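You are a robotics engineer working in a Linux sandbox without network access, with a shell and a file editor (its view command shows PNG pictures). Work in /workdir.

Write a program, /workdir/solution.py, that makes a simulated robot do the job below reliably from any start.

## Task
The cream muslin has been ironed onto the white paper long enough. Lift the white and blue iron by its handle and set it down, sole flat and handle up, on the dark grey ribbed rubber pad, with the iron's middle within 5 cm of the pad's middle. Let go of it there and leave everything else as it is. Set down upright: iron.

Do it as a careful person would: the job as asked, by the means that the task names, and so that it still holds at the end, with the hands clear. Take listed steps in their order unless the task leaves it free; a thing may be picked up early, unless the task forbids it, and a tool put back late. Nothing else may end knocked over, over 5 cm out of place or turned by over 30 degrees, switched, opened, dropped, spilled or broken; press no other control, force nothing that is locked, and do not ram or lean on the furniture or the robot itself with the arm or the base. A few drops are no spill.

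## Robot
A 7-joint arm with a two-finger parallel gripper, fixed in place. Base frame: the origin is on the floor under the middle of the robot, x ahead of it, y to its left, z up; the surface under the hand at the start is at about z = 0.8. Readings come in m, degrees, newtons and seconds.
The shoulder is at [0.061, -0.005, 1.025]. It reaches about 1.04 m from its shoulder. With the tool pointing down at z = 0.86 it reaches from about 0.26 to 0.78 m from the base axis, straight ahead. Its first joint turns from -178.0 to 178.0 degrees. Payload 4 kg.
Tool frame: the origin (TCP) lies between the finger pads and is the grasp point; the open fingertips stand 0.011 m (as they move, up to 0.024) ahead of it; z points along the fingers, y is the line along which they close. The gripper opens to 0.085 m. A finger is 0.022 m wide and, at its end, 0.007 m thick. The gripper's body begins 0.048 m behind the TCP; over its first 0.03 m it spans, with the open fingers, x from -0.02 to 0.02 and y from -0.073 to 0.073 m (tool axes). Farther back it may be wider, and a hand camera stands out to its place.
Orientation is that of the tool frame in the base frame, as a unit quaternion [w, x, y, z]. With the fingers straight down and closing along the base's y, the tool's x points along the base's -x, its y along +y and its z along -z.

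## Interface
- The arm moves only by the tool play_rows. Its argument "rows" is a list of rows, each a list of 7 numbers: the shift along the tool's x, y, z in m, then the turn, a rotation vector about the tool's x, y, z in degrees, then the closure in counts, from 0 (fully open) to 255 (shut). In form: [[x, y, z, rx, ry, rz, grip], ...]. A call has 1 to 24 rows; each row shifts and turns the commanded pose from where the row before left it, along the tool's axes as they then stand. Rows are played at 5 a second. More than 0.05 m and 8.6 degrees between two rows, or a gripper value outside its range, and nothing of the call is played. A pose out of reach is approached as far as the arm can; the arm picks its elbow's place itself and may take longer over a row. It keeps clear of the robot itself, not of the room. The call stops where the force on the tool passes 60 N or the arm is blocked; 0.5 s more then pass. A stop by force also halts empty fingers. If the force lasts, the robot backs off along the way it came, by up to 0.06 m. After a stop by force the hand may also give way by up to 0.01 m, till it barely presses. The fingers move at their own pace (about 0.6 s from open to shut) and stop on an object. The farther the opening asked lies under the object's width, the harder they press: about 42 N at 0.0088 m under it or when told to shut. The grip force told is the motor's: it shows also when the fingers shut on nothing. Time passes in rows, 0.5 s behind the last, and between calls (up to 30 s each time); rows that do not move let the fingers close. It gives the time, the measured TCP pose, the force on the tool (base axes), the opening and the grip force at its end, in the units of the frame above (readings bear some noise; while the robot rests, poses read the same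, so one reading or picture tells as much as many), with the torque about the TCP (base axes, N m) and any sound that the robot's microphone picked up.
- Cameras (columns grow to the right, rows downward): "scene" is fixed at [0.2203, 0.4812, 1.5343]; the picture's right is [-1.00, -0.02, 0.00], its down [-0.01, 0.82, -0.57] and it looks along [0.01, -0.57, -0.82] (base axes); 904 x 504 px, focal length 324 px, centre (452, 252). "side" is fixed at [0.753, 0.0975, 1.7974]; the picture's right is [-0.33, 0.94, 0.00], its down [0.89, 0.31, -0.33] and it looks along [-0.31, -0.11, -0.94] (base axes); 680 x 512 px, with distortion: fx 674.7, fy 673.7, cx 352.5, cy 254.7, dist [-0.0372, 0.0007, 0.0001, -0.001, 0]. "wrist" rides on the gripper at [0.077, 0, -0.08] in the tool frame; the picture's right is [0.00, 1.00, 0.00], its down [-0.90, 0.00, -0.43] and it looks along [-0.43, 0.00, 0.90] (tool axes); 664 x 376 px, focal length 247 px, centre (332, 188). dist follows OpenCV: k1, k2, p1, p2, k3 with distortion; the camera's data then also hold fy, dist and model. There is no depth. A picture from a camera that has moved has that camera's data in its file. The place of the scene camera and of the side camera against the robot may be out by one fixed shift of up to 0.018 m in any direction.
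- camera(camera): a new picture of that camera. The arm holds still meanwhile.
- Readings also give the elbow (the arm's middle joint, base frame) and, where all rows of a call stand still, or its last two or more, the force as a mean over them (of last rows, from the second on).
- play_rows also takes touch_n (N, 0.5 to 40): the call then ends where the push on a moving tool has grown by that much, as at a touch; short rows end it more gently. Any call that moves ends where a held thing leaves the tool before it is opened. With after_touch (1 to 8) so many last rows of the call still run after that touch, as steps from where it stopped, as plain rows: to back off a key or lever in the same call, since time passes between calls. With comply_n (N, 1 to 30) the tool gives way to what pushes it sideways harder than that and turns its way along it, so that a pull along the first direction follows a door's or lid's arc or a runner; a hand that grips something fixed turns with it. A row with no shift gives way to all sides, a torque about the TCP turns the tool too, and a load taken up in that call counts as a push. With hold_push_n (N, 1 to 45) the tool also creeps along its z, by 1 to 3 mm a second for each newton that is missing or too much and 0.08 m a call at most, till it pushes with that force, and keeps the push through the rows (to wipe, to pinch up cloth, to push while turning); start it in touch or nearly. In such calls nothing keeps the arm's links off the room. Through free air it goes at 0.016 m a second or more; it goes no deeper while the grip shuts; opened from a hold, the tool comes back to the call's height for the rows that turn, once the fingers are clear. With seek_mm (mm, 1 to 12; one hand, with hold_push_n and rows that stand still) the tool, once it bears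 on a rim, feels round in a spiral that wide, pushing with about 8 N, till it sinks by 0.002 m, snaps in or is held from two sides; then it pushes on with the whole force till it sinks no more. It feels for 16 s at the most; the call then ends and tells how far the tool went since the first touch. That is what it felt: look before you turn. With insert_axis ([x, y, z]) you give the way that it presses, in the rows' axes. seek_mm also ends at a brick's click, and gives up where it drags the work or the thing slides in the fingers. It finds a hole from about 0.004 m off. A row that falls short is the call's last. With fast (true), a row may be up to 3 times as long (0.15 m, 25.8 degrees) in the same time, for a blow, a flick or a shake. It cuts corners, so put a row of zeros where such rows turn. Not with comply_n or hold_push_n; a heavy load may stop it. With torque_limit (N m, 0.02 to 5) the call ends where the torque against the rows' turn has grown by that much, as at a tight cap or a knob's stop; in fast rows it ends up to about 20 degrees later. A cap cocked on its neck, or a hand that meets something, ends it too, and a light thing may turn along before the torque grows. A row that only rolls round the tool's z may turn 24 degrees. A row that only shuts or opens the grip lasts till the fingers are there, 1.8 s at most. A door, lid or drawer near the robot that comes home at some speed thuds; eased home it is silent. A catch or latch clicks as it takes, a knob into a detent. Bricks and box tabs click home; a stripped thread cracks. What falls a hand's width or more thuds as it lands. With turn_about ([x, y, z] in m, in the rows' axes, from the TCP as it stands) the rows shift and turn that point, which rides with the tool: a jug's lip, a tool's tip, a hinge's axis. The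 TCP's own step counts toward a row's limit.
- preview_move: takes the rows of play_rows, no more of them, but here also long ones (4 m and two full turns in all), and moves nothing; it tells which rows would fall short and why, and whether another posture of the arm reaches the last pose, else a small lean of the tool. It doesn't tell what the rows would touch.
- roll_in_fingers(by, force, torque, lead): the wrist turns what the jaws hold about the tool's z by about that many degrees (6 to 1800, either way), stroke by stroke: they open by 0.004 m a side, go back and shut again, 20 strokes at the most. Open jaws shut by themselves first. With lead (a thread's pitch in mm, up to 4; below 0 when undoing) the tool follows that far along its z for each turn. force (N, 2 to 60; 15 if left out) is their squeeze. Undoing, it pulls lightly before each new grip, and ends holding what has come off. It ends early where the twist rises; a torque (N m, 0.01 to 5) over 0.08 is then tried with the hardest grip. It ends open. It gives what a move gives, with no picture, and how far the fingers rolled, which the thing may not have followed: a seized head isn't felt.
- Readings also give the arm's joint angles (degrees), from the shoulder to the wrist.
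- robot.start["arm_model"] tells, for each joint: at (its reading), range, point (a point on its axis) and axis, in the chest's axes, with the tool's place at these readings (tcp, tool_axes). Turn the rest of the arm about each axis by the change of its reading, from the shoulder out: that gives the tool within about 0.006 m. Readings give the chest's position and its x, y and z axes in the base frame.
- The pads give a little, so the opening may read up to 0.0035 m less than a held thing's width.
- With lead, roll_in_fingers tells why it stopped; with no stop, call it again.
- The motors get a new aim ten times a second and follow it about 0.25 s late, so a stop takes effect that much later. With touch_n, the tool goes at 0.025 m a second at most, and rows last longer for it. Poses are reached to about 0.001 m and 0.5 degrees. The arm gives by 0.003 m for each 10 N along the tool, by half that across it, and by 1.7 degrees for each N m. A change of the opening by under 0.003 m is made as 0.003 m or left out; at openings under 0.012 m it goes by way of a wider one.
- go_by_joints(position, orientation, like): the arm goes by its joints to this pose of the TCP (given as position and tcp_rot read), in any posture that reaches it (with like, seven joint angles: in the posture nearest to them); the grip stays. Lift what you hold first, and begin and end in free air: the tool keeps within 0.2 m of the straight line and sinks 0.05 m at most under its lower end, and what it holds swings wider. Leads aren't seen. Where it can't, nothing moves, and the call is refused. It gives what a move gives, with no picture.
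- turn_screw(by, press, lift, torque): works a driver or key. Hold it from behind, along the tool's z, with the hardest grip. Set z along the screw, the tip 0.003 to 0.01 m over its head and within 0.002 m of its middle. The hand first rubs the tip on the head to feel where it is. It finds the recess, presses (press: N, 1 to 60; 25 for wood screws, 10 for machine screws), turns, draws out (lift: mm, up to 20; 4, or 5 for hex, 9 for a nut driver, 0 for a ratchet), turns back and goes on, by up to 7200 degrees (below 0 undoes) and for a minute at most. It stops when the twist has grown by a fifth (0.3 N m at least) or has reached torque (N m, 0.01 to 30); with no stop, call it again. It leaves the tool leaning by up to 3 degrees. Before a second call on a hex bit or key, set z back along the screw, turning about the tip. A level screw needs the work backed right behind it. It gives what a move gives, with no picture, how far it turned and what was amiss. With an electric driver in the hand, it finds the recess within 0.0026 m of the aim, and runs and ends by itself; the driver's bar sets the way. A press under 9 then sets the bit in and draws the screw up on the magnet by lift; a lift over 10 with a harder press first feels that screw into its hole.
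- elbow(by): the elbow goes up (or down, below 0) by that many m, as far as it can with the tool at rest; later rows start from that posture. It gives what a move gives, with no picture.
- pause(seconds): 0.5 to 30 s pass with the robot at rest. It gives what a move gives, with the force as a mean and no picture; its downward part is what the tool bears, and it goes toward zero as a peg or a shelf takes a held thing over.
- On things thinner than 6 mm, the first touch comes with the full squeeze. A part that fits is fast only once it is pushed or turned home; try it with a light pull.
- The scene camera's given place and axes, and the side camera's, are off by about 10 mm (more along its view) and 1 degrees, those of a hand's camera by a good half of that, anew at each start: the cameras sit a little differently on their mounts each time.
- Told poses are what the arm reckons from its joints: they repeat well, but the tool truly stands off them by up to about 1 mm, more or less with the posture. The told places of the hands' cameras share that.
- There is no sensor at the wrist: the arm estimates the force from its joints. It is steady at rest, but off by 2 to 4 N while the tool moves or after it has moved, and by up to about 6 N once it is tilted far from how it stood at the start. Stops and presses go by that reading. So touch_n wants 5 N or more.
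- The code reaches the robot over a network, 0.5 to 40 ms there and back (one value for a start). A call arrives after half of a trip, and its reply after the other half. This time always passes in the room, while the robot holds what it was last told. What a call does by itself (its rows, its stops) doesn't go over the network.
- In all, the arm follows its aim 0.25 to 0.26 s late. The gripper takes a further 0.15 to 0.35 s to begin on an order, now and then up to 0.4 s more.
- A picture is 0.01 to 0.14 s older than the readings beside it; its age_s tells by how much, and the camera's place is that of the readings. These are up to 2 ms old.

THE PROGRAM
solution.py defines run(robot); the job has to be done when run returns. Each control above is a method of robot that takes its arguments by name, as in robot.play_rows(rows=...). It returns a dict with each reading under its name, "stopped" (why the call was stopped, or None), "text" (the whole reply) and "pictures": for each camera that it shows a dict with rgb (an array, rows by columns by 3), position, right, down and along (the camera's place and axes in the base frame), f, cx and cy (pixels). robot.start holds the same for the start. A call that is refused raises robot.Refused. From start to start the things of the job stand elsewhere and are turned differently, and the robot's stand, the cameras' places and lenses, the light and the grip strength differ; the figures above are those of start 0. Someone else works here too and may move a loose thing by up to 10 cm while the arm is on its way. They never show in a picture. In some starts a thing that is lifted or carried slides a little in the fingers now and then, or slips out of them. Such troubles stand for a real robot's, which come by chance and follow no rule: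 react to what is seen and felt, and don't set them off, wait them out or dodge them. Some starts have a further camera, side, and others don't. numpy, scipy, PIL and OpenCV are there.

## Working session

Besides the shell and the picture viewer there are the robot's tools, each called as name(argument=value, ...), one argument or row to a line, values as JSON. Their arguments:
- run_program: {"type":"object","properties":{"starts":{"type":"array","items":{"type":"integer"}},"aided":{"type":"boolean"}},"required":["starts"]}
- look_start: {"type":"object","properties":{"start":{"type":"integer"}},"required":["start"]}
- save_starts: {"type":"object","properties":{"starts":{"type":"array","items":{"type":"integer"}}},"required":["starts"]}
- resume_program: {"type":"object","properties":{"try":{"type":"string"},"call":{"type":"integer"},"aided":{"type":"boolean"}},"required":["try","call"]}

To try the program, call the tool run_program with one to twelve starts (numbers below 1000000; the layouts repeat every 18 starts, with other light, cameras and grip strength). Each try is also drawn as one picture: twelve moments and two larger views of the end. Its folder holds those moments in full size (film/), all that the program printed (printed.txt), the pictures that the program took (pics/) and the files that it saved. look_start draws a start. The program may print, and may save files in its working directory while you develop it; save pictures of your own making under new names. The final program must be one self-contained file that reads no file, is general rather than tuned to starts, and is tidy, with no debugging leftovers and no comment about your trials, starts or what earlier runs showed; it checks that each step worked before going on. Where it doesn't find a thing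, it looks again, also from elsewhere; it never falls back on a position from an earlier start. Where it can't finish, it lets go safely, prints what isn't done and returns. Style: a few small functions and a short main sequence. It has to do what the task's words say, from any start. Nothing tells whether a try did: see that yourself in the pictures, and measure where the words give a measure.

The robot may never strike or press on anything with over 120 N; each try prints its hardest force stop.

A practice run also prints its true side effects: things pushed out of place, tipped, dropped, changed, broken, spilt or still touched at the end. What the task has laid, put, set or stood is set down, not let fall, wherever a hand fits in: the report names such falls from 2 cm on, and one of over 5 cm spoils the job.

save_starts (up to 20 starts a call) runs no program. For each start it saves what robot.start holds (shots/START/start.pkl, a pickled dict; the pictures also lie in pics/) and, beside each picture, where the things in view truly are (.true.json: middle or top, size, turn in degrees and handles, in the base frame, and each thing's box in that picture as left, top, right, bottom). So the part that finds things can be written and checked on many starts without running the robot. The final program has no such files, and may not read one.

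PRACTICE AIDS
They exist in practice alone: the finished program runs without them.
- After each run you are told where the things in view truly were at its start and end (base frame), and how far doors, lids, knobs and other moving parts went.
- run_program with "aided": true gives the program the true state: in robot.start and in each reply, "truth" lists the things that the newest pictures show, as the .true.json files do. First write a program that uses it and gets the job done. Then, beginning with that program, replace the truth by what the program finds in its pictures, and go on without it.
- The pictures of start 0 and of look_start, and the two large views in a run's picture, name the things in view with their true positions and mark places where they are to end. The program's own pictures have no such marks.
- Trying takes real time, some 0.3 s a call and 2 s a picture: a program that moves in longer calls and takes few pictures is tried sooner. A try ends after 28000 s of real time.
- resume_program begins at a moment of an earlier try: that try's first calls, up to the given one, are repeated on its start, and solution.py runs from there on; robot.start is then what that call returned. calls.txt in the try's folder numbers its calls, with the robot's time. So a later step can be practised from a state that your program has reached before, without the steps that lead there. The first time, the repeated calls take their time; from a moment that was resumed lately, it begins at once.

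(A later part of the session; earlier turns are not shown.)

resume_program(
  try="015_start1004",
  call=15,
)

```text
start 1004: the program ran to its end; ended at 23 s after 0 calls; force stops 0; side effects: iron is still touched; picture: runs/016_start1004/film.png
truly, at the start (base frame, m): iron middle [0.607, 0.162, 0.88], turned -103.0 degrees; silicone iron rest top [0.605, -0.275, 0.806], turned -90.0 degrees; filling cup middle [0.51, -0.535, 0.847], turned 90.0 degrees; wooden clapper middle [0.575, -0.415, 0.821], turned 3.0 degrees; silicone iron rest middle [0.605, -0.275, 0.803], turned 0.0 degrees; trigger middle [0.66, -0.507, 0.95], turned to -0.0 degrees (shut 0.0, open 17.0); water sprayer middle [0.667, -0.526, 0.897], turned -70.0 degrees
truly, at the end (base frame, m): iron middle [0.619, 0.113, 0.88], turned -88.0 degrees; silicone iron rest top [0.605, -0.275, 0.806], turned -90.0 degrees; steam dial middle [0.621, 0.069, 0.945], turned to 0.0 degrees (shut 0.0, open 120.0); spray button middle [0.622, 0.049, 0.943], slid to -0.0 (shut 0.0, open 0.005); heat dial middle [0.619, 0.128, 0.885], turned to 0.0 degrees (shut 0.0, open 270.0); grey power button middle [0.618, 0.198, 0.931], slid to -0.0 (shut 0.0, open 0.002); filler flap middle [0.622, 0.037, 0.914], turned to 0.0 degrees (shut 0.0, open 125.0); cream muslin middle [0.665, 0.161, 0.817], its own corners [[0.557, 0.303, 0.817], [0.562, 0.02, 0.817], [0.771, 0.023, 0.817], [0.768, 0.299, 0.817]], 100% lying open; wool pressing mat middle [0.65, 0.153, 0.81], turned -90.0 degrees; torn freezer paper middle [0.66, 0.182, 0.817], its own corners [[0.535, 0.33, 0.818], [0.529, -0.022, 0.818], [0.794, 0.009, 0.818], [0.781, 0.402, 0.818]], 100% lying open; towel middle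 [0.66, 0.158, 0.802], its own corners [[0.44, 0.497, 0.802], [0.442, -0.18, 0.802], [0.881, -0.185, 0.802], [0.878, 0.497, 0.802]], 100% lying open; dial middle [0.95, 0.125, 0.848], turned to 0.0 degrees (shut 0.0, open 355.0); kitchen timer middle [0.95, 0.125, 0.817], turned -90.0 degrees; silicone iron rest middle [0.605, -0.275, 0.803], turned 0.0 degrees; brush pot middle [1.025, 0.23, 0.849], turned -90.0 degrees
truly, parts that move: trigger turns from 0 (shut) to 17 (open) degrees: -0 at the start, -0 to -0 on the way, -0 at the end; spray button slides from 0 (shut) to 5 (open) mm: -0 at the start, -0 to -0 on the way, -0 at the end; steam dial turns from 0 (shut) to 120 (open) degrees: 0 at the start, 0 to 0 on the way, 0 at the end; filler flap turns from 0 (shut) to 125 (open) degrees: 0 at the start, 0 to 0 on the way, 0 at the end; heat dial turns from 0 (shut) to 270 (open) degrees: 0 at the start, 0 to 0 on the way, 0 at the end; grey power button slides from 0 (shut) to 2 (open) mm: -0 at the start, -0 to -0 on the way, -0 at the end; dial turns from 0 (shut) to 355 (open) degrees: 0 at the start, 0 to 0 on the way, 0 at the end
{'position': [0.6112, 0.1206, 0.966], 'opening': 0.0, 'grasp_force': 29.6, 'force': [-0.4, 0.9, -2.5], 'stopped': 'stopped in row 5: the held thing left the tool; the commanded pose is now the measured one'}
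time: 22.6
position: [0.6112, 0.1206, 0.966]
tcp_rot: [-0.003, 0.784, -0.62, 0.008]
force: [-0.4, 0.9, -2.5]
ft_torque: [-0.04, -0.12, -0.09]
opening: 0.0
grasp_force: 29.6
joint angles: [8.9, 37.9, -6.9, 67.5, 5.0, 74.0, -92.3]
elbow: [0.316, 0.035, 1.357]
joints allow a turn about the tool's z of: [110.0, -300.0]
chest position: [0.0001, -0.0001, 1.0248]
chest axes: [[1.0, 0.0, 0.0], [0.0, 1.0, 0.0], [0.0, 0.0, 1.0]]
stopped in row 5: the held thing left the tool; the commanded pose is now the measured one
```

resume_program(
  try="015_start1006",
  call=13,
)

```text
start 1006: the program ran to its end; ended at 22 s after 0 calls; force stops 0; side effects: iron is still touched; picture: runs/017_start1006/film.png
truly, at the start (base frame, m): iron middle [0.607, 0.162, 0.88], turned -103.0 degrees; silicone iron rest top [0.605, -0.275, 0.806], turned -90.0 degrees; spray button middle [0.593, 0.1, 0.943], slid to -0.0 (shut 0.0, open 0.005); filler flap middle [0.59, 0.088, 0.914], turned to 0.0 degrees (shut 0.0, open 125.0); steam dial middle [0.597, 0.119, 0.945], turned to 0.0 degrees (shut 0.0, open 120.0); silicone iron rest middle [0.605, -0.275, 0.803], turned 0.0 degrees; heat dial middle [0.61, 0.176, 0.885], turned to 0.0 degrees (shut 0.0, open 270.0); wooden clapper middle [0.575, -0.415, 0.821], turned 3.0 degrees
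truly, at the end (base frame, m): iron middle [0.603, 0.163, 0.88], turned -103.0 degrees; silicone iron rest top [0.605, -0.275, 0.806], turned -90.0 degrees; steam dial middle [0.593, 0.12, 0.945], turned to 0.0 degrees (shut 0.0, open 120.0); grey power button middle [0.623, 0.245, 0.931], slid to -0.0 (shut 0.0, open 0.002); heat dial middle [0.606, 0.177, 0.885], turned to 0.0 degrees (shut 0.0, open 270.0); spray button middle [0.589, 0.101, 0.943], slid to -0.0 (shut 0.0, open 0.005); filler flap middle [0.586, 0.089, 0.914], turned to 0.0 degrees (shut 0.0, open 125.0); torn freezer paper middle [0.658, 0.182, 0.817], its own corners [[0.533, 0.33, 0.818], [0.527, -0.021, 0.818], [0.792, 0.009, 0.819], [0.779, 0.403, 0.818]], 100% lying open; cream muslin middle [0.662, 0.161, 0.817], its own corners [[0.554, 0.303, 0.817], [0.559, 0.019, 0.817], [0.768, 0.023, 0.817], [0.765, 0.299, 0.817]], 100% lying open; wool pressing mat middle [0.65, 0.154, 0.81], turned -90.0 degrees; towel middle [0.66, 0.158, 0.802], its own corners [[0.439, 0.498, 0.802], [0.442, -0.18, 0.802], [0.881, -0.185, 0.802], [0.878, 0.497, 0.802]], 100% lying open; dial middle [0.95, 0.125, 0.848], turned to 0.0 degrees (shut 0.0, open 355.0); kitchen timer middle [0.95, 0.125, 0.817], turned -90.0 degrees; brush pot middle [1.025, 0.23, 0.849], turned -90.0 degrees
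truly, parts that move: spray button slides from 0 (shut) to 5 (open) mm: -0 at the start, -0 to -0 on the way, -0 at the end; filler flap turns from 0 (shut) to 125 (open) degrees: 0 at the start, 0 to 0 on the way, 0 at the end; steam dial turns from 0 (shut) to 120 (open) degrees: 0 at the start, 0 to 0 on the way, 0 at the end; heat dial turns from 0 (shut) to 270 (open) degrees: 0 at the start, 0 to 0 on the way, 0 at the end; grey power button slides from 0 (shut) to 2 (open) mm: -0 at the start, -0 to -0 on the way, -0 at the end; dial turns from 0 (shut) to 355 (open) degrees: 0 at the start, 0 to 0 on the way, 0 at the end
{'position': [0.611, 0.1824, 0.9613], 'opening': 0.0308, 'grasp_force': 1.5, 'force': [-1.2, -2.3, 6.2], 'stopped': None}
time: 21.7
position: [0.611, 0.1824, 0.9613]
tcp_rot: [0.008, -0.629, 0.778, -0.002]
force: [-1.2, -2.3, 6.2]
ft_torque: [0.28, 0.11, 0.07]
opening: 0.0308
grasp_force: 1.5
joint angles: [16.9, 40.1, -2.5, 63.9, 1.5, 75.2, -121.2]
elbow: [0.3211, 0.073, 1.3469]
joints allow a turn about the tool's z of: [80.0, -330.0]
chest position: [-0.0002, -0.0002, 1.0249]
chest axes: [[1.0, 0.0, 0.0001], [0.0, 1.0, 0.0], [-0.0001, 0.0, 1.0]]
```

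resume_program(
  try="015_start1010",
  call=15,
)

```text
start 1010: the program ran to its end; ended at 23 s after 0 calls; force stops 0; side effects: iron is still touched; picture: runs/018_start1010/film.png
truly, at the start (base frame, m): iron middle [0.607, 0.162, 0.88], turned -103.0 degrees; silicone iron rest top [0.605, -0.275, 0.806], turned -90.0 degrees; grey power button middle [0.627, 0.244, 0.931], slid to -0.0 (shut 0.0, open 0.002); steam dial middle [0.597, 0.119, 0.945], turned to 0.0 degrees (shut 0.0, open 120.0); spray button middle [0.593, 0.1, 0.943], slid to -0.0 (shut 0.0, open 0.005); heat dial middle [0.61, 0.176, 0.885], turned to 0.0 degrees (shut 0.0, open 270.0); filler flap middle [0.59, 0.088, 0.914], turned to 0.0 degrees (shut 0.0, open 125.0); torn freezer paper middle [0.659, 0.182, 0.817], its own corners [[0.533, 0.329, 0.818], [0.528, -0.022, 0.818], [0.793, 0.009, 0.818], [0.779, 0.403, 0.818]], 100% lying open; cream muslin middle [0.663, 0.161, 0.817], its own corners [[0.554, 0.302, 0.817], [0.561, 0.019, 0.817], [0.77, 0.024, 0.817], [0.765, 0.3, 0.817]], 100% lying open; wool pressing mat middle [0.65, 0.153, 0.81], turned -90.0 degrees; towel middle [0.66, 0.158, 0.802], its own corners [[0.439, 0.498, 0.802], [0.442, -0.18, 0.802], [0.881, -0.185, 0.802], [0.878, 0.497, 0.802]], 100% lying open
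truly, at the end (base frame, m): iron middle [0.616, 0.123, 0.88], turned -85.0 degrees; silicone iron rest top [0.605, -0.275, 0.806], turned -90.0 degrees; steam dial middle [0.62, 0.078, 0.945], turned to 0.0 degrees (shut 0.0, open 120.0); spray button middle [0.622, 0.059, 0.943], slid to -0.0 (shut 0.0, open 0.005); heat dial middle [0.615, 0.137, 0.885], turned to 0.0 degrees (shut 0.0, open 270.0); grey power button middle [0.611, 0.207, 0.931], slid to -0.0 (shut 0.0, open 0.002); filler flap middle [0.623, 0.047, 0.914], turned to 0.0 degrees (shut 0.0, open 125.0); cream muslin middle [0.662, 0.162, 0.817], its own corners [[0.553, 0.303, 0.817], [0.561, 0.02, 0.817], [0.769, 0.025, 0.817], [0.763, 0.301, 0.817]], 100% lying open; wool pressing mat middle [0.65, 0.153, 0.81], turned -90.0 degrees; torn freezer paper middle [0.658, 0.182, 0.817], its own corners [[0.533, 0.33, 0.818], [0.528, -0.021, 0.818], [0.793, 0.01, 0.818], [0.778, 0.403, 0.818]], 100% lying open; towel middle [0.66, 0.158, 0.802], its own corners [[0.439, 0.496, 0.802], [0.442, -0.18, 0.802], [0.881, -0.185, 0.802], [0.878, 0.497, 0.802]], 100% lying open; dial middle [0.95, 0.125, 0.848], turned to 0.0 degrees (shut 0.0, open 355.0); kitchen timer middle [0.95, 0.125, 0.817], turned -90.0 degrees; silicone iron rest middle [0.605, -0.275, 0.803], turned 0.0 degrees; brush pot middle [1.025, 0.23, 0.849], turned -90.0 degrees
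truly, parts that move: grey power button slides from 0 (shut) to 2 (open) mm: -0 at the start, -0 to -0 on the way, -0 at the end; steam dial turns from 0 (shut) to 120 (open) degrees: 0 at the start, 0 to 0 on the way, 0 at the end; spray button slides from 0 (shut) to 5 (open) mm: -0 at the start, -0 to -0 on the way, -0 at the end; heat dial turns from 0 (shut) to 270 (open) degrees: 0 at the start, 0 to 0 on the way, 0 at the end; filler flap turns from 0 (shut) to 125 (open) degrees: 0 at the start, 0 to 0 on the way, 0 at the end; dial turns from 0 (shut) to 355 (open) degrees: 0 at the start, 0 to 0 on the way, 0 at the end
{'position': [0.613, 0.1225, 0.9672], 'opening': 0.0, 'grasp_force': 32.5, 'force': [0.9, 0.5, -1.5], 'stopped': 'stopped in row 5: the held thing left the tool; the commanded pose is now the measured one'}
time: 23.2
position: [0.613, 0.1225, 0.9672]
tcp_rot: [-0.007, 0.786, -0.618, 0.006]
force: [0.9, 0.5, -1.5]
ft_torque: [-0.07, 0.18, 0.04]
opening: 0.0
grasp_force: 32.5
joint angles: [8.6, 38.0, -7.4, 67.2, 4.7, 73.9, -91.9]
elbow: [0.316, 0.033, 1.3568]
joints allow a turn about the tool's z of: [110.0, -300.0]
chest position: [0.0, 0.0001, 1.0248]
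chest axes: [[1.0, 0.0, 0.0], [0.0, 1.0, 0.0], [0.0, 0.0, 1.0]]
stopped in row 5: the held thing left the tool; the commanded pose is now the measured one
```

```bash
cd /workdir && cp core.py solution.py && cmp solution.py runs/015_start1004/solution.py && echo restored
```

```text
restored
```

run_program(
  starts=[20417,53108,88231,140962,275543,390014,467785,581296,642077,733858,860439,954120],
  aided=false,
)

```text
start 20417: the program ran to its end; ended at 50 s after 39 calls; force stops 0; side effects: none; picture: runs/019_start20417/film.png
truly, at the start (base frame, m): iron middle [0.607, 0.162, 0.88], turned -103.0 degrees; silicone iron rest top [0.605, -0.275, 0.806], turned -90.0 degrees; grey power button middle [0.627, 0.244, 0.931], slid to -0.0 (shut 0.0, open 0.002); steam dial middle [0.597, 0.119, 0.945], turned to 0.0 degrees (shut 0.0, open 120.0); heat dial middle [0.61, 0.176, 0.885], turned to 0.0 degrees (shut 0.0, open 270.0); spray button middle [0.593, 0.1, 0.943], slid to -0.0 (shut 0.0, open 0.005); filler flap middle [0.59, 0.088, 0.914], turned to 0.0 degrees (shut 0.0, open 125.0); torn freezer paper middle [0.659, 0.182, 0.817], its own corners [[0.533, 0.329, 0.818], [0.528, -0.022, 0.818], [0.793, 0.009, 0.818], [0.779, 0.403, 0.818]], 100% lying open; cream muslin middle [0.663, 0.161, 0.817], its own corners [[0.554, 0.302, 0.817], [0.561, 0.019, 0.817], [0.77, 0.024, 0.817], [0.765, 0.3, 0.817]], 100% lying open; wool pressing mat middle [0.65, 0.153, 0.81], turned -90.0 degrees; towel middle [0.66, 0.158, 0.802], its own corners [[0.439, 0.498, 0.802], [0.442, -0.18, 0.802], [0.881, -0.185, 0.802], [0.878, 0.497, 0.802]], 100% lying open
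truly, at the end (base frame, m): iron middle [0.614, -0.273, 0.87], turned 0.0 degrees; silicone iron rest top [0.605, -0.275, 0.806], turned -90.0 degrees; grey power button middle [0.529, -0.271, 0.92], slid to -0.0 (shut 0.0, open 0.002); steam dial middle [0.658, -0.273, 0.935], turned to 0.0 degrees (shut 0.0, open 120.0); spray button middle [0.677, -0.273, 0.933], slid to -0.0 (shut 0.0, open 0.005); heat dial middle [0.599, -0.273, 0.874], turned to 0.0 degrees (shut 0.0, open 270.0); wool pressing mat middle [0.65, 0.153, 0.81], turned -90.0 degrees; cream muslin middle [0.662, 0.161, 0.817], its own corners [[0.554, 0.302, 0.817], [0.561, 0.019, 0.817], [0.77, 0.024, 0.817], [0.765, 0.3, 0.817]], 100% lying open; filler flap middle [0.69, -0.273, 0.903], turned to 0.0 degrees (shut 0.0, open 125.0); torn freezer paper middle [0.659, 0.182, 0.817], its own corners [[0.533, 0.329, 0.818], [0.528, -0.022, 0.818], [0.793, 0.009, 0.819], [0.779, 0.403, 0.818]], 100% lying open; towel middle [0.66, 0.158, 0.802], its own corners [[0.441, 0.496, 0.802], [0.442, -0.18, 0.802], [0.881, -0.185, 0.802], [0.878, 0.497, 0.802]], 100% lying open
truly, parts that move: grey power button slides from 0 (shut) to 2 (open) mm: -0 at the start, -0 to -0 on the way, -0 at the end; steam dial turns from 0 (shut) to 120 (open) degrees: 0 at the start, 0 to 0 on the way, 0 at the end; heat dial turns from 0 (shut) to 270 (open) degrees: 0 at the start, 0 to 0 on the way, 0 at the end; spray button slides from 0 (shut) to 5 (open) mm: -0 at the start, -0 to -0 on the way, -0 at the end; filler flap turns from 0 (shut) to 125 (open) degrees: 0 at the start, 0 to 0 on the way, 0 at the end; dial turns from 0 (shut) to 355 (open) degrees: 0 at the start, 0 to 0 on the way, 0 at the end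; trigger turns from 0 (shut) to 17 (open) degrees: -0 at the start, -0 to -0 on the way, -0 at the end
The iron stands on the pad.

start 53108: the program ran to its end; ended at 49 s after 39 calls; force stops 0; side effects: none; picture: runs/019_start53108/film.png
truly, at the start (base frame, m): iron middle [0.607, 0.162, 0.88], turned -103.0 degrees; silicone iron rest top [0.605, -0.275, 0.806], turned -90.0 degrees; filling cup middle [0.51, -0.535, 0.847], turned 90.0 degrees; wooden clapper middle [0.575, -0.415, 0.821], turned 3.0 degrees; trigger middle [0.66, -0.507, 0.95], turned to -0.0 degrees (shut 0.0, open 17.0); silicone iron rest middle [0.605, -0.275, 0.803], turned 0.0 degrees
truly, at the end (base frame, m): iron middle [0.609, -0.261, 0.87], turned 0.0 degrees; silicone iron rest top [0.605, -0.275, 0.806], turned -90.0 degrees; grey power button middle [0.524, -0.259, 0.92], slid to -0.0 (shut 0.0, open 0.002); steam dial middle [0.653, -0.262, 0.935], turned to 0.0 degrees (shut 0.0, open 120.0); spray button middle [0.673, -0.262, 0.933], slid to -0.0 (shut 0.0, open 0.005); heat dial middle [0.594, -0.261, 0.874], turned to 0.0 degrees (shut 0.0, open 270.0); filler flap middle [0.685, -0.262, 0.903], turned to 0.0 degrees (shut 0.0, open 125.0); wool pressing mat middle [0.65, 0.153, 0.81], turned -90.0 degrees; cream muslin middle [0.663, 0.161, 0.817], its own corners [[0.554, 0.302, 0.817], [0.561, 0.018, 0.817], [0.77, 0.024, 0.817], [0.765, 0.3, 0.817]], 100% lying open; torn freezer paper middle [0.659, 0.182, 0.817], its own corners [[0.534, 0.329, 0.818], [0.528, -0.022, 0.818], [0.793, 0.009, 0.819], [0.779, 0.403, 0.818]], 100% lying open; towel middle [0.66, 0.158, 0.802], its own corners [[0.441, 0.497, 0.802], [0.442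, -0.18, 0.802], [0.881, -0.185, 0.802], [0.878, 0.497, 0.802]], 100% lying open; iron cord middle [0.492, 0.283, 0.819]
truly, parts that move: trigger turns from 0 (shut) to 17 (open) degrees: -0 at the start, -0 to -0 on the way, -0 at the end; spray button slides from 0 (shut) to 5 (open) mm: -0 at the start, -0 to -0 on the way, -0 at the end; steam dial turns from 0 (shut) to 120 (open) degrees: 0 at the start, 0 to 0 on the way, 0 at the end; filler flap turns from 0 (shut) to 125 (open) degrees: 0 at the start, 0 to 0 on the way, 0 at the end; heat dial turns from 0 (shut) to 270 (open) degrees: 0 at the start, 0 to 0 on the way, 0 at the end; grey power button slides from 0 (shut) to 2 (open) mm: -0 at the start, -0 to -0 on the way, -0 at the end; dial turns from 0 (shut) to 355 (open) degrees: 0 at the start, 0 to 0 on the way, 0 at the end
The iron stands on the pad.

start 88231: the program ran to its end; ended at 76 s after 63 calls; force stops 0; side effects: none; picture: runs/019_start88231/film.png
truly, at the start (base frame, m): iron middle [0.607, 0.112, 0.88], turned -103.0 degrees; silicone iron rest top [0.605, -0.325, 0.806], turned -90.0 degrees; steam dial middle [0.597, 0.069, 0.945], turned to 0.0 degrees (shut 0.0, open 120.0); spray button middle [0.593, 0.05, 0.943], slid to -0.0 (shut 0.0, open 0.005); filler flap middle [0.59, 0.038, 0.914], turned to 0.0 degrees (shut 0.0, open 125.0); grey power button middle [0.627, 0.194, 0.931], slid to -0.0 (shut 0.0, open 0.002); heat dial middle [0.61, 0.126, 0.885], turned to 0.0 degrees (shut 0.0, open 270.0); wool pressing mat middle [0.65, 0.103, 0.81], turned -90.0 degrees; cream muslin middle [0.663, 0.111, 0.817], its own corners [[0.554, 0.252, 0.817], [0.561, -0.031, 0.817], [0.77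, -0.026, 0.817], [0.765, 0.25, 0.817]], 100% lying open; torn freezer paper middle [0.659, 0.132, 0.817], its own corners [[0.533, 0.279, 0.818], [0.528, -0.072, 0.818], [0.793, -0.041, 0.818], [0.779, 0.353, 0.818]], 100% lying open; towel middle [0.66, 0.108, 0.802], its own corners [[0.439, 0.448, 0.802], [0.442, -0.23, 0.802], [0.881, -0.235, 0.802], [0.878, 0.447, 0.802]], 100% lying open
truly, at the end (base frame, m): iron middle [0.61, -0.325, 0.87], turned 0.0 degrees; silicone iron rest top [0.605, -0.325, 0.806], turned -90.0 degrees; wool pressing mat middle [0.65, 0.103, 0.81], turned -90.0 degrees; cream muslin middle [0.662, 0.111, 0.817], its own corners [[0.555, 0.254, 0.817], [0.559, -0.03, 0.817], [0.768, -0.026, 0.817], [0.766, 0.249, 0.817]], 100% lying open; torn freezer paper middle [0.659, 0.132, 0.817], its own corners [[0.534, 0.28, 0.818], [0.528, -0.071, 0.818], [0.793, -0.04, 0.819], [0.779, 0.353, 0.818]], 100% lying open; towel middle [0.66, 0.108, 0.802], its own corners [[0.441, 0.446, 0.802], [0.442, -0.23, 0.802], [0.881, -0.235, 0.802], [0.878, 0.447, 0.802]], 100% lying open; grey power button middle [0.526, -0.322, 0.92], slid to -0.0 (shut 0.0, open 0.002); steam dial middle [0.655, -0.325, 0.935], turned to 0.0 degrees (shut 0.0, open 120.0); iron cord middle [0.516, 0.254, 0.82]; spray button middle [0.674, -0.325, 0.933], slid to -0.0 (shut 0.0, open 0.005); heat dial middle [0.596, -0.324, 0.874], turned to 0.0 degrees (shut 0.0, open 270.0); filler flap middle [0.686, -0.325, 0.903], turned to 0.0 degrees (shut 0.0, open 125.0)
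truly, parts that move: steam dial turns from 0 (shut) to 120 (open) degrees: 0 at the start, 0 to 0 on the way, 0 at the end; spray button slides from 0 (shut) to 5 (open) mm: -0 at the start, -0 to -0 on the way, -0 at the end; filler flap turns from 0 (shut) to 125 (open) degrees: 0 at the start, 0 to 0 on the way, 0 at the end; grey power button slides from 0 (shut) to 2 (open) mm: -0 at the start, -0 to -0 on the way, -0 at the end; heat dial turns from 0 (shut) to 270 (open) degrees: 0 at the start, 0 to 0 on the way, 0 at the end; dial turns from 0 (shut) to 355 (open) degrees: 0 at the start, 0 to 0 on the way, 0 at the end; trigger turns from 0 (shut) to 17 (open) degrees: -0 at the start, -0 to -0 on the way, -0 at the end
Starting over: the iron does not hang in the fingers.
Starting over: the iron does not hang in the fingers.
The iron stands on the pad.

start 140962: the program ran to its end; ended at 51 s after 41 calls; force stops 0; side effects: none; picture: runs/019_start140962/film.png
truly, at the start (base frame, m): iron middle [0.607, 0.112, 0.88], turned -103.0 degrees; silicone iron rest top [0.605, -0.325, 0.806], turned -90.0 degrees; spray button middle [0.593, 0.05, 0.943], slid to -0.0 (shut 0.0, open 0.005); filler flap middle [0.59, 0.038, 0.914], turned to 0.0 degrees (shut 0.0, open 125.0); steam dial middle [0.597, 0.069, 0.945], turned to 0.0 degrees (shut 0.0, open 120.0); silicone iron rest middle [0.605, -0.325, 0.803], turned 0.0 degrees; wooden clapper middle [0.575, -0.465, 0.821], turned 3.0 degrees
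truly, at the end (base frame, m): iron middle [0.61, -0.324, 0.87], turned 2.0 degrees; silicone iron rest top [0.605, -0.325, 0.806], turned -90.0 degrees; wool pressing mat middle [0.65, 0.103, 0.81], turned -90.0 degrees; cream muslin middle [0.662, 0.111, 0.817], its own corners [[0.554, 0.252, 0.817], [0.561, -0.032, 0.817], [0.77, -0.026, 0.817], [0.765, 0.25, 0.817]], 100% lying open; torn freezer paper middle [0.659, 0.132, 0.817], its own corners [[0.533, 0.279, 0.818], [0.528, -0.072, 0.818], [0.793, -0.041, 0.819], [0.779, 0.353, 0.818]], 100% lying open; towel middle [0.66, 0.108, 0.802], its own corners [[0.441, 0.446, 0.802], [0.442, -0.23, 0.802], [0.881, -0.235, 0.802], [0.878, 0.447, 0.802]], 100% lying open; grey power button middle [0.526, -0.324, 0.92], slid to -0.0 (shut 0.0, open 0.002); steam dial middle [0.655, -0.323, 0.935], turned to 0.0 degrees (shut 0.0, open 120.0); iron cord middle [0.511, 0.248, 0.82]; spray button middle [0.674, -0.322, 0.933], slid to -0.0 (shut 0.0, open 0.005); heat dial middle [0.596, -0.324, 0.874], turned to 0.0 degrees (shut 0.0, open 270.0); filler flap middle [0.686, -0.322, 0.903], turned to 0.0 degrees (shut 0.0, open 125.0)
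truly, parts that move: spray button slides from 0 (shut) to 5 (open) mm: -0 at the start, -0 to -0 on the way, -0 at the end; filler flap turns from 0 (shut) to 125 (open) degrees: 0 at the start, 0 to 0 on the way, 0 at the end; steam dial turns from 0 (shut) to 120 (open) degrees: 0 at the start, 0 to 0 on the way, 0 at the end; heat dial turns from 0 (shut) to 270 (open) degrees: 0 at the start, 0 to 0 on the way, 0 at the end; grey power button slides from 0 (shut) to 2 (open) mm: -0 at the start, -0 to -0 on the way, -0 at the end; dial turns from 0 (shut) to 355 (open) degrees: 0 at the start, 0 to 0 on the way, 0 at the end; trigger turns from 0 (shut) to 17 (open) degrees: -0 at the start, -0 to -0 on the way, -0 at the end
The iron stands on the pad.

start 275543: the program ran to its end; ended at 49 s after 40 calls; force stops 0; side effects: none; picture: runs/019_start275543/film.png
truly, at the start (base frame, m): iron middle [0.607, 0.162, 0.88], turned -103.0 degrees; silicone iron rest top [0.605, -0.275, 0.806], turned -90.0 degrees; steam dial middle [0.597, 0.119, 0.945], turned to 0.0 degrees (shut 0.0, open 120.0); spray button middle [0.593, 0.1, 0.943], slid to -0.0 (shut 0.0, open 0.005); filler flap middle [0.59, 0.088, 0.914], turned to 0.0 degrees (shut 0.0, open 125.0); grey power button middle [0.627, 0.244, 0.931], slid to -0.0 (shut 0.0, open 0.002); heat dial middle [0.61, 0.176, 0.885], turned to 0.0 degrees (shut 0.0, open 270.0); wool pressing mat middle [0.65, 0.153, 0.81], turned -90.0 degrees; cream muslin middle [0.663, 0.161, 0.817], its own corners [[0.554, 0.302, 0.817], [0.561, 0.019, 0.817], [0.77, 0.024, 0.817], [0.765, 0.3, 0.817]], 100% lying open; torn freezer paper middle [0.659, 0.182, 0.817], its own corners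 [[0.533, 0.329, 0.818], [0.528, -0.022, 0.818], [0.793, 0.009, 0.818], [0.779, 0.403, 0.818]], 100% lying open; towel middle [0.66, 0.158, 0.802], its own corners [[0.439, 0.498, 0.802], [0.442, -0.18, 0.802], [0.881, -0.185, 0.802], [0.878, 0.497, 0.802]], 100% lying open
truly, at the end (base frame, m): iron middle [0.611, -0.274, 0.87], turned -1.0 degrees; silicone iron rest top [0.605, -0.275, 0.806], turned -90.0 degrees; grey power button middle [0.527, -0.271, 0.92], slid to -0.0 (shut 0.0, open 0.002); steam dial middle [0.656, -0.274, 0.935], turned to 0.0 degrees (shut 0.0, open 120.0); spray button middle [0.675, -0.274, 0.933], slid to -0.0 (shut 0.0, open 0.005); heat dial middle [0.597, -0.273, 0.874], turned to 0.0 degrees (shut 0.0, open 270.0); wool pressing mat middle [0.65, 0.153, 0.81], turned -90.0 degrees; cream muslin middle [0.662, 0.161, 0.817], its own corners [[0.554, 0.302, 0.817], [0.561, 0.018, 0.817], [0.77, 0.024, 0.817], [0.765, 0.3, 0.817]], 100% lying open; filler flap middle [0.687, -0.274, 0.903], turned to 0.0 degrees (shut 0.0, open 125.0); torn freezer paper middle [0.659, 0.182, 0.817], its own corners [[0.533, 0.329, 0.818], [0.528, -0.022, 0.818], [0.793, 0.009, 0.819], [0.779, 0.403, 0.818]], 100% lying open; towel middle [0.66, 0.158, 0.802], its own corners [[0.441, 0.496, 0.802], [0.442, -0.18, 0.802], [0.881, -0.185, 0.802], [0.878, 0.497, 0.802]], 100% lying open
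truly, parts that move: steam dial turns from 0 (shut) to 120 (open) degrees: 0 at the start, 0 to 0 on the way, 0 at the end; spray button slides from 0 (shut) to 5 (open) mm: -0 at the start, -0 to -0 on the way, -0 at the end; filler flap turns from 0 (shut) to 125 (open) degrees: 0 at the start, 0 to 0 on the way, 0 at the end; grey power button slides from 0 (shut) to 2 (open) mm: -0 at the start, -0 to -0 on the way, -0 at the end; heat dial turns from 0 (shut) to 270 (open) degrees: 0 at the start, 0 to 0 on the way, 0 at the end; dial turns from 0 (shut) to 355 (open) degrees: 0 at the start, 0 to 0 on the way, 0 at the end; trigger turns from 0 (shut) to 17 (open) degrees: -0 at the start, -0 to -0 on the way, -0 at the end
The iron stands on the pad.

start 390014: the program ran to its end; ended at 49 s after 39 calls; force stops 0; side effects: none; picture: runs/019_start390014/film.png
truly, at the start (base frame, m): iron middle [0.607, 0.162, 0.88], turned -103.0 degrees; silicone iron rest top [0.605, -0.275, 0.806], turned -90.0 degrees; wooden clapper middle [0.575, -0.415, 0.821], turned 3.0 degrees; filling cup middle [0.51, -0.535, 0.847], turned 90.0 degrees; silicone iron rest middle [0.605, -0.275, 0.803], turned 0.0 degrees; trigger middle [0.66, -0.507, 0.95], turned to -0.0 degrees (shut 0.0, open 17.0)
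truly, at the end (base frame, m): iron middle [0.616, -0.272, 0.87], turned -1.0 degrees; silicone iron rest top [0.605, -0.275, 0.806], turned -90.0 degrees; grey power button middle [0.531, -0.269, 0.92], slid to -0.0 (shut 0.0, open 0.002); steam dial middle [0.66, -0.273, 0.935], turned to 0.0 degrees (shut 0.0, open 120.0); spray button middle [0.68, -0.273, 0.933], slid to -0.0 (shut 0.0, open 0.005); heat dial middle [0.601, -0.272, 0.874], turned to 0.0 degrees (shut 0.0, open 270.0); wool pressing mat middle [0.65, 0.153, 0.81], turned -90.0 degrees; cream muslin middle [0.663, 0.161, 0.817], its own corners [[0.554, 0.302, 0.817], [0.561, 0.018, 0.817], [0.77, 0.024, 0.817], [0.765, 0.3, 0.817]], 100% lying open; filler flap middle [0.692, -0.273, 0.903], turned to 0.0 degrees (shut 0.0, open 125.0); torn freezer paper middle [0.659, 0.182, 0.817], its own corners [[0.533, 0.329, 0.818], [0.528, -0.022, 0.818], [0.793, 0.009, 0.819], [0.779, 0.403, 0.818]], 100% lying open; towel middle [0.66, 0.158, 0.802], its own corners [[0.441, 0.496, 0.802], [0.442, -0.18, 0.802], [0.881, -0.185, 0.802], [0.878, 0.497, 0.802]], 100% lying open
truly, parts that move: trigger turns from 0 (shut) to 17 (open) degrees: -0 at the start, -0 to -0 on the way, -0 at the end; spray button slides from 0 (shut) to 5 (open) mm: -0 at the start, -0 to -0 on the way, -0 at the end; steam dial turns from 0 (shut) to 120 (open) degrees: 0 at the start, 0 to 0 on the way, 0 at the end; filler flap turns from 0 (shut) to 125 (open) degrees: 0 at the start, 0 to 0 on the way, 0 at the end; heat dial turns from 0 (shut) to 270 (open) degrees: 0 at the start, 0 to 0 on the way, 0 at the end; grey power button slides from 0 (shut) to 2 (open) mm: -0 at the start, -0 to -0 on the way, -0 at the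 end; dial turns from 0 (shut) to 355 (open) degrees: 0 at the start, 0 to 0 on the way, 0 at the end
The iron stands on the pad.

start 467785: the program ran to its end; ended at 51 s after 40 calls; force stops 0; side effects: none; picture: runs/019_start467785/film.png
truly, at the start (base frame, m): iron middle [0.607, 0.112, 0.88], turned -103.0 degrees; silicone iron rest top [0.605, -0.325, 0.806], turned -90.0 degrees; spray button middle [0.593, 0.05, 0.943], slid to -0.0 (shut 0.0, open 0.005); filler flap middle [0.59, 0.038, 0.914], turned to 0.0 degrees (shut 0.0, open 125.0); steam dial middle [0.597, 0.069, 0.945], turned to 0.0 degrees (shut 0.0, open 120.0); silicone iron rest middle [0.605, -0.325, 0.803], turned 0.0 degrees; heat dial middle [0.61, 0.126, 0.885], turned to 0.0 degrees (shut 0.0, open 270.0); wooden clapper middle [0.575, -0.465, 0.821], turned 3.0 degrees; wool pressing mat middle [0.65, 0.103, 0.81], turned -90.0 degrees; cream muslin middle [0.663, 0.111, 0.817], its own corners [[0.554, 0.252, 0.817], [0.561, -0.031, 0.817], [0.77, -0.026, 0.817], [0.765, 0.25, 0.817]], 100% lying open; towel middle [0.66, 0.108, 0.802], its own corners [[0.439, 0.448, 0.802], [0.442, -0.23, 0.802], [0.881, -0.235, 0.802], [0.878, 0.447, 0.802]], 100% lying open; grey power button middle [0.627, 0.194, 0.931], slid to -0.0 (shut 0.0, open 0.002); torn freezer paper middle [0.659, 0.132, 0.817], its own corners [[0.533, 0.279, 0.818], [0.528, -0.072, 0.818], [0.793, -0.041, 0.818], [0.779, 0.353, 0.818]], 100% lying open; trigger middle [0.66, -0.557, 0.95], turned to -0.0 degrees (shut 0.0, open 17.0)
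truly, at the end (base frame, m): iron middle [0.608, -0.313, 0.87], turned -1.0 degrees; silicone iron rest top [0.605, -0.325, 0.806], turned -90.0 degrees; wool pressing mat middle [0.65, 0.103, 0.81], turned -90.0 degrees; cream muslin middle [0.662, 0.111, 0.817], its own corners [[0.554, 0.252, 0.817], [0.561, -0.031, 0.817], [0.77, -0.026, 0.817], [0.765, 0.25, 0.817]], 100% lying open; grey power button middle [0.523, -0.309, 0.92], slid to -0.0 (shut 0.0, open 0.002); torn freezer paper middle [0.659, 0.132, 0.817], its own corners [[0.533, 0.279, 0.818], [0.528, -0.072, 0.818], [0.793, -0.041, 0.819], [0.779, 0.353, 0.818]], 100% lying open; towel middle [0.66, 0.108, 0.802], its own corners [[0.441, 0.446, 0.802], [0.442, -0.23, 0.802], [0.881, -0.235, 0.802], [0.878, 0.447, 0.802]], 100% lying open; steam dial middle [0.652, -0.314, 0.935], turned to 0.0 degrees (shut 0.0, open 120.0); spray button middle [0.672, -0.315, 0.933], slid to -0.0 (shut 0.0, open 0.005); iron cord middle [0.514, 0.258, 0.82]; heat dial middle [0.593, -0.313, 0.874], turned to 0.0 degrees (shut 0.0, open 270.0); filler flap middle [0.684, -0.315, 0.903], turned to 0.0 degrees (shut 0.0, open 125.0)
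truly, parts that move: spray button slides from 0 (shut) to 5 (open) mm: -0 at the start, -0 to -0 on the way, -0 at the end; filler flap turns from 0 (shut) to 125 (open) degrees: 0 at the start, 0 to 0 on the way, 0 at the end; steam dial turns from 0 (shut) to 120 (open) degrees: 0 at the start, 0 to 0 on the way, 0 at the end; heat dial turns from 0 (shut) to 270 (open) degrees: 0 at the start, 0 to 0 on the way, 0 at the end; grey power button slides from 0 (shut) to 2 (open) mm: -0 at the start, -0 to -0 on the way, -0 at the end; trigger turns from 0 (shut) to 17 (open) degrees: -0 at the start, -0 to -0 on the way, -0 at the end; dial turns from 0 (shut) to 355 (open) degrees: 0 at the start, 0 to 0 on the way, 0 at the end
The iron stands on the pad.

start 581296: the program ran to its end; ended at 51 s after 39 calls; force stops 0; side effects: none; picture: runs/019_start581296/film.png
truly, at the start (base frame, m): iron middle [0.607, 0.112, 0.88], turned -103.0 degrees; silicone iron rest top [0.605, -0.325, 0.806], turned -90.0 degrees; grey power button middle [0.627, 0.194, 0.931], slid to -0.0 (shut 0.0, open 0.002); steam dial middle [0.597, 0.069, 0.945], turned to 0.0 degrees (shut 0.0, open 120.0); spray button middle [0.593, 0.05, 0.943], slid to -0.0 (shut 0.0, open 0.005); heat dial middle [0.61, 0.126, 0.885], turned to 0.0 degrees (shut 0.0, open 270.0); filler flap middle [0.59, 0.038, 0.914], turned to 0.0 degrees (shut 0.0, open 125.0); torn freezer paper middle [0.659, 0.132, 0.817], its own corners [[0.533, 0.279, 0.818], [0.528, -0.072, 0.818], [0.793, -0.041, 0.818], [0.779, 0.353, 0.818]], 100% lying open
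truly, at the end (base frame, m): iron middle [0.61, -0.32, 0.87], turned -1.0 degrees; silicone iron rest top [0.605, -0.325, 0.806], turned -90.0 degrees; wool pressing mat middle [0.65, 0.103, 0.81], turned -90.0 degrees; cream muslin middle [0.663, 0.111, 0.817], its own corners [[0.554, 0.252, 0.817], [0.561, -0.031, 0.817], [0.77, -0.026, 0.817], [0.765, 0.25, 0.817]], 100% lying open; torn freezer paper middle [0.659, 0.132, 0.817], its own corners [[0.533, 0.279, 0.818], [0.528, -0.072, 0.818], [0.793, -0.041, 0.819], [0.779, 0.353, 0.818]], 100% lying open; grey power button middle [0.525, -0.317, 0.92], slid to -0.0 (shut 0.0, open 0.002); towel middle [0.66, 0.108, 0.802], its own corners [[0.441, 0.446, 0.802], [0.442, -0.23, 0.802], [0.881, -0.235, 0.802], [0.878, 0.447, 0.802]], 100% lying open; steam dial middle [0.654, -0.321, 0.935], turned to 0.0 degrees (shut 0.0, open 120.0); spray button middle [0.673, -0.322, 0.933], slid to -0.0 (shut 0.0, open 0.005); iron cord middle [0.515, 0.256, 0.82]; heat dial middle [0.595, -0.32, 0.874], turned to 0.0 degrees (shut 0.0, open 270.0); filler flap middle [0.685, -0.322, 0.903], turned to 0.0 degrees (shut 0.0, open 125.0)
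truly, parts that move: grey power button slides from 0 (shut) to 2 (open) mm: -0 at the start, -0 to -0 on the way, -0 at the end; steam dial turns from 0 (shut) to 120 (open) degrees: 0 at the start, 0 to 0 on the way, 0 at the end; spray button slides from 0 (shut) to 5 (open) mm: -0 at the start, -0 to -0 on the way, -0 at the end; heat dial turns from 0 (shut) to 270 (open) degrees: 0 at the start, 0 to 0 on the way, 0 at the end; filler flap turns from 0 (shut) to 125 (open) degrees: 0 at the start, 0 to 0 on the way, 0 at the end; dial turns from 0 (shut) to 355 (open) degrees: 0 at the start, 0 to 0 on the way, 0 at the end; trigger turns from 0 (shut) to 17 (open) degrees: -0 at the start, -0 to -0 on the way, -0 at the end
The iron stands on the pad.

start 642077: the program ran to its end; ended at 51 s after 40 calls; force stops 0; side effects: none; picture: runs/019_start642077/film.png
truly, at the start (base frame, m): iron middle [0.607, 0.162, 0.88], turned -103.0 degrees; silicone iron rest top [0.605, -0.275, 0.806], turned -90.0 degrees; spray button middle [0.593, 0.1, 0.943], slid to -0.0 (shut 0.0, open 0.005); filler flap middle [0.59, 0.088, 0.914], turned to 0.0 degrees (shut 0.0, open 125.0); silicone iron rest middle [0.605, -0.275, 0.803], turned 0.0 degrees; steam dial middle [0.597, 0.119, 0.945], turned to 0.0 degrees (shut 0.0, open 120.0); wooden clapper middle [0.575, -0.415, 0.821], turned 3.0 degrees; trigger middle [0.66, -0.507, 0.95], turned to -0.0 degrees (shut 0.0, open 17.0)
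truly, at the end (base frame, m): iron middle [0.603, -0.265, 0.87], turned 1.0 degrees; silicone iron rest top [0.605, -0.275, 0.806], turned -90.0 degrees; grey power button middle [0.519, -0.265, 0.92], slid to -0.0 (shut 0.0, open 0.002); steam dial middle [0.648, -0.264, 0.935], turned to 0.0 degrees (shut 0.0, open 120.0); spray button middle [0.667, -0.264, 0.933], slid to -0.0 (shut 0.0, open 0.005); heat dial middle [0.589, -0.266, 0.874], turned to 0.0 degrees (shut 0.0, open 270.0); filler flap middle [0.679, -0.264, 0.903], turned to 0.0 degrees (shut 0.0, open 125.0); wool pressing mat middle [0.65, 0.153, 0.81], turned -90.0 degrees; cream muslin middle [0.662, 0.161, 0.817], its own corners [[0.554, 0.302, 0.817], [0.561, 0.018, 0.817], [0.77, 0.024, 0.817], [0.765, 0.3, 0.817]], 100% lying open; torn freezer paper middle [0.659, 0.181, 0.817], its own corners [[0.533, 0.329, 0.818], [0.528, -0.022, 0.818], [0.793, 0.009, 0.819], [0.779, 0.403, 0.818]], 100% lying open; towel middle [0.66, 0.158, 0.802], its own corners [[0.441, 0.496, 0.802], [0.442, -0.18, 0.802], [0.881, -0.185, 0.802], [0.878, 0.497, 0.802]], 100% lying open
truly, parts that move: spray button slides from 0 (shut) to 5 (open) mm: -0 at the start, -0 to -0 on the way, -0 at the end; filler flap turns from 0 (shut) to 125 (open) degrees: 0 at the start, 0 to 0 on the way, 0 at the end; steam dial turns from 0 (shut) to 120 (open) degrees: 0 at the start, 0 to 0 on the way, 0 at the end; trigger turns from 0 (shut) to 17 (open) degrees: -0 at the start, -0 to -0 on the way, -0 at the end; heat dial turns from 0 (shut) to 270 (open) degrees: 0 at the start, 0 to 0 on the way, 0 at the end; grey power button slides from 0 (shut) to 2 (open) mm: -0 at the start, -0 to -0 on the way, -0 at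 the end; dial turns from 0 (shut) to 355 (open) degrees: 0 at the start, 0 to 0 on the way, 0 at the end
The iron stands on the pad.

start 733858: the program ran to its end; ended at 57 s after 49 calls; force stops 0; side effects: none; picture: runs/019_start733858/film.png
truly, at the start (base frame, m): iron middle [0.607, 0.162, 0.88], turned -103.0 degrees; silicone iron rest top [0.605, -0.275, 0.806], turned -90.0 degrees; spray button middle [0.593, 0.1, 0.943], slid to -0.0 (shut 0.0, open 0.005); filler flap middle [0.59, 0.088, 0.914], turned to 0.0 degrees (shut 0.0, open 125.0); steam dial middle [0.597, 0.119, 0.945], turned to 0.0 degrees (shut 0.0, open 120.0); silicone iron rest middle [0.605, -0.275, 0.803], turned 0.0 degrees; heat dial middle [0.61, 0.176, 0.885], turned to 0.0 degrees (shut 0.0, open 270.0); wooden clapper middle [0.575, -0.415, 0.821], turned 3.0 degrees; grey power button middle [0.627, 0.244, 0.931], slid to -0.0 (shut 0.0, open 0.002); wool pressing mat middle [0.65, 0.153, 0.81], turned -90.0 degrees; cream muslin middle [0.663, 0.161, 0.817], its own corners [[0.554, 0.302, 0.817], [0.561, 0.019, 0.817], [0.77, 0.024, 0.817], [0.765, 0.3, 0.817]], 100% lying open; towel middle [0.66, 0.158, 0.802], its own corners [[0.439, 0.498, 0.802], [0.442, -0.18, 0.802], [0.881, -0.185, 0.802], [0.878, 0.497, 0.802]], 100% lying open; torn freezer paper middle [0.659, 0.182, 0.817], its own corners [[0.533, 0.329, 0.818], [0.528, -0.022, 0.818], [0.793, 0.009, 0.818], [0.779, 0.403, 0.818]], 100% lying open
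truly, at the end (base frame, m): iron middle [0.611, -0.272, 0.87], turned -1.0 degrees; silicone iron rest top [0.605, -0.275, 0.806], turned -90.0 degrees; grey power button middle [0.526, -0.269, 0.92], slid to -0.0 (shut 0.0, open 0.002); steam dial middle [0.655, -0.272, 0.935], turned to 0.0 degrees (shut 0.0, open 120.0); spray button middle [0.675, -0.272, 0.933], slid to -0.0 (shut 0.0, open 0.005); heat dial middle [0.596, -0.271, 0.874], turned to 0.0 degrees (shut 0.0, open 270.0); wool pressing mat middle [0.65, 0.153, 0.81], turned -90.0 degrees; cream muslin middle [0.663, 0.161, 0.817], its own corners [[0.554, 0.302, 0.817], [0.561, 0.019, 0.817], [0.77, 0.024, 0.817], [0.765, 0.3, 0.817]], 100% lying open; filler flap middle [0.687, -0.272, 0.903], turned to 0.0 degrees (shut 0.0, open 125.0); torn freezer paper middle [0.659, 0.182, 0.817], its own corners [[0.533, 0.329, 0.818], [0.528, -0.022, 0.818], [0.793, 0.009, 0.819], [0.779, 0.403, 0.818]], 100% lying open; towel middle [0.66, 0.158, 0.802], its own corners [[0.441, 0.496, 0.802], [0.442, -0.18, 0.802], [0.881, -0.185, 0.802], [0.878, 0.497, 0.802]], 100% lying open
truly, parts that move: spray button slides from 0 (shut) to 5 (open) mm: -0 at the start, -0 to -0 on the way, -0 at the end; filler flap turns from 0 (shut) to 125 (open) degrees: 0 at the start, 0 to 0 on the way, 0 at the end; steam dial turns from 0 (shut) to 120 (open) degrees: 0 at the start, 0 to 0 on the way, 0 at the end; heat dial turns from 0 (shut) to 270 (open) degrees: 0 at the start, 0 to 0 on the way, 0 at the end; grey power button slides from 0 (shut) to 2 (open) mm: -0 at the start, -0 to -0 on the way, -0 at the end; dial turns from 0 (shut) to 355 (open) degrees: 0 at the start, 0 to 0 on the way, 0 at the end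; trigger turns from 0 (shut) to 17 (open) degrees: -0 at the start, -0 to -0 on the way, -0 at the end
Starting over: the iron does not hang in the fingers.
The iron stands on the pad.

start 860439: the program ran to its end; ended at 48 s after 39 calls; force stops 0; side effects: none; picture: runs/019_start860439/film.png
truly, at the start (base frame, m): iron middle [0.607, 0.212, 0.88], turned -102.0 degrees; silicone iron rest top [0.605, -0.225, 0.806], turned -90.0 degrees; spray button middle [0.593, 0.15, 0.943], slid to -0.0 (shut 0.0, open 0.005); filler flap middle [0.59, 0.138, 0.914], turned to 0.0 degrees (shut 0.0, open 125.0); steam dial middle [0.597, 0.169, 0.945], turned to 0.0 degrees (shut 0.0, open 120.0); silicone iron rest middle [0.605, -0.225, 0.803], turned 0.0 degrees; wooden clapper middle [0.575, -0.365, 0.821], turned 3.0 degrees; trigger middle [0.66, -0.457, 0.95], turned to -0.0 degrees (shut 0.0, open 17.0)
truly, at the end (base frame, m): iron middle [0.6, -0.222, 0.87], turned 0.0 degrees; silicone iron rest top [0.605, -0.225, 0.806], turned -90.0 degrees; grey power button middle [0.515, -0.219, 0.92], slid to -0.0 (shut 0.0, open 0.002); steam dial middle [0.644, -0.222, 0.935], turned to 0.0 degrees (shut 0.0, open 120.0); spray button middle [0.664, -0.222, 0.933], slid to -0.0 (shut 0.0, open 0.005); heat dial middle [0.585, -0.221, 0.874], turned to 0.0 degrees (shut 0.0, open 270.0); filler flap middle [0.676, -0.222, 0.903], turned to 0.0 degrees (shut 0.0, open 125.0); wool pressing mat middle [0.65, 0.203, 0.81], turned -90.0 degrees; cream muslin middle [0.663, 0.211, 0.817], its own corners [[0.554, 0.352, 0.817], [0.561, 0.069, 0.817], [0.77, 0.074, 0.817], [0.765, 0.35, 0.817]], 100% lying open; silicone iron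 rest middle [0.605, -0.225, 0.803], turned 0.0 degrees; towel middle [0.66, 0.208, 0.802], its own corners [[0.441, 0.546, 0.802], [0.442, -0.13, 0.802], [0.881, -0.135, 0.802], [0.878, 0.547, 0.802]], 100% lying open; torn freezer paper middle [0.659, 0.232, 0.817], its own corners [[0.533, 0.379, 0.818], [0.528, 0.028, 0.818], [0.794, 0.06, 0.819], [0.779, 0.453, 0.818]], 100% lying open
truly, parts that move: spray button slides from 0 (shut) to 5 (open) mm: -0 at the start, -0 to -0 on the way, -0 at the end; filler flap turns from 0 (shut) to 125 (open) degrees: 0 at the start, 0 to 0 on the way, 0 at the end; steam dial turns from 0 (shut) to 120 (open) degrees: 0 at the start, 0 to 0 on the way, 0 at the end; trigger turns from 0 (shut) to 17 (open) degrees: -0 at the start, -0 to -0 on the way, -0 at the end; heat dial turns from 0 (shut) to 270 (open) degrees: 0 at the start, 0 to 0 on the way, 0 at the end; grey power button slides from 0 (shut) to 2 (open) mm: -0 at the start, -0 to -0 on the way, -0 at the end; dial turns from 0 (shut) to 355 (open) degrees: 0 at the start, 0 to 0 on the way, 0 at the end
The iron stands on the pad.

start 954120: the program ran to its end; ended at 48 s after 40 calls; force stops 0; side effects: none; picture: runs/019_start954120/film.png
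truly, at the start (base frame, m): iron middle [0.607, 0.162, 0.88], turned -103.0 degrees; silicone iron rest top [0.605, -0.275, 0.806], turned -90.0 degrees; spray button middle [0.593, 0.1, 0.943], slid to -0.0 (shut 0.0, open 0.005); steam dial middle [0.597, 0.119, 0.945], turned to 0.0 degrees (shut 0.0, open 120.0); filler flap middle [0.59, 0.088, 0.914], turned to 0.0 degrees (shut 0.0, open 125.0); heat dial middle [0.61, 0.176, 0.885], turned to 0.0 degrees (shut 0.0, open 270.0); grey power button middle [0.627, 0.244, 0.931], slid to -0.0 (shut 0.0, open 0.002); wool pressing mat middle [0.65, 0.153, 0.81], turned -90.0 degrees; cream muslin middle [0.663, 0.161, 0.817], its own corners [[0.554, 0.302, 0.817], [0.561, 0.019, 0.817], [0.77, 0.024, 0.817], [0.765, 0.3, 0.817]], 100% lying open; torn freezer paper middle [0.659, 0.182, 0.817], its own corners [[0.533, 0.329, 0.818], [0.528, -0.022, 0.818], [0.793, 0.009, 0.818], [0.779, 0.403, 0.818]], 100% lying open; towel middle [0.66, 0.158, 0.802], its own corners [[0.439, 0.498, 0.802], [0.442, -0.18, 0.802], [0.881, -0.185, 0.802], [0.878, 0.497, 0.802]], 100% lying open; silicone iron rest middle [0.605, -0.275, 0.803], turned 0.0 degrees
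truly, at the end (base frame, m): iron middle [0.606, -0.272, 0.87], turned 0.0 degrees; silicone iron rest top [0.605, -0.275, 0.806], turned -90.0 degrees; grey power button middle [0.521, -0.269, 0.92], slid to -0.0 (shut 0.0, open 0.002); steam dial middle [0.65, -0.272, 0.935], turned to 0.0 degrees (shut 0.0, open 120.0); spray button middle [0.669, -0.273, 0.933], slid to -0.0 (shut 0.0, open 0.005); heat dial middle [0.591, -0.272, 0.874], turned to 0.0 degrees (shut 0.0, open 270.0); wool pressing mat middle [0.65, 0.153, 0.81], turned -90.0 degrees; cream muslin middle [0.663, 0.161, 0.817], its own corners [[0.554, 0.302, 0.817], [0.561, 0.018, 0.817], [0.77, 0.024, 0.817], [0.765, 0.3, 0.817]], 100% lying open; filler flap middle [0.681, -0.273, 0.903], turned to 0.0 degrees (shut 0.0, open 125.0); torn freezer paper middle [0.659, 0.181, 0.817], its own corners [[0.533, 0.329, 0.818], [0.528, -0.022, 0.818], [0.794, 0.009, 0.819], [0.779, 0.403, 0.818]], 100% lying open; towel middle [0.66, 0.158, 0.802], its own corners [[0.441, 0.496, 0.802], [0.442, -0.18, 0.802], [0.881, -0.185, 0.802], [0.878, 0.497, 0.802]], 100% lying open
truly, parts that move: spray button slides from 0 (shut) to 5 (open) mm: -0 at the start, -0 to -0 on the way, -0 at the end; steam dial turns from 0 (shut) to 120 (open) degrees: 0 at the start, 0 to 0 on the way, 0 at the end; filler flap turns from 0 (shut) to 125 (open) degrees: 0 at the start, 0 to 0 on the way, 0 at the end; heat dial turns from 0 (shut) to 270 (open) degrees: 0 at the start, 0 to 0 on the way, 0 at the end; grey power button slides from 0 (shut) to 2 (open) mm: -0 at the start, -0 to -0 on the way, -0 at the end; dial turns from 0 (shut) to 355 (open) degrees: 0 at the start, 0 to 0 on the way, 0 at the end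; trigger turns from 0 (shut) to 17 (open) degrees: -0 at the start, -0 to -0 on the way, -0 at the end
The iron stands on the pad.
```

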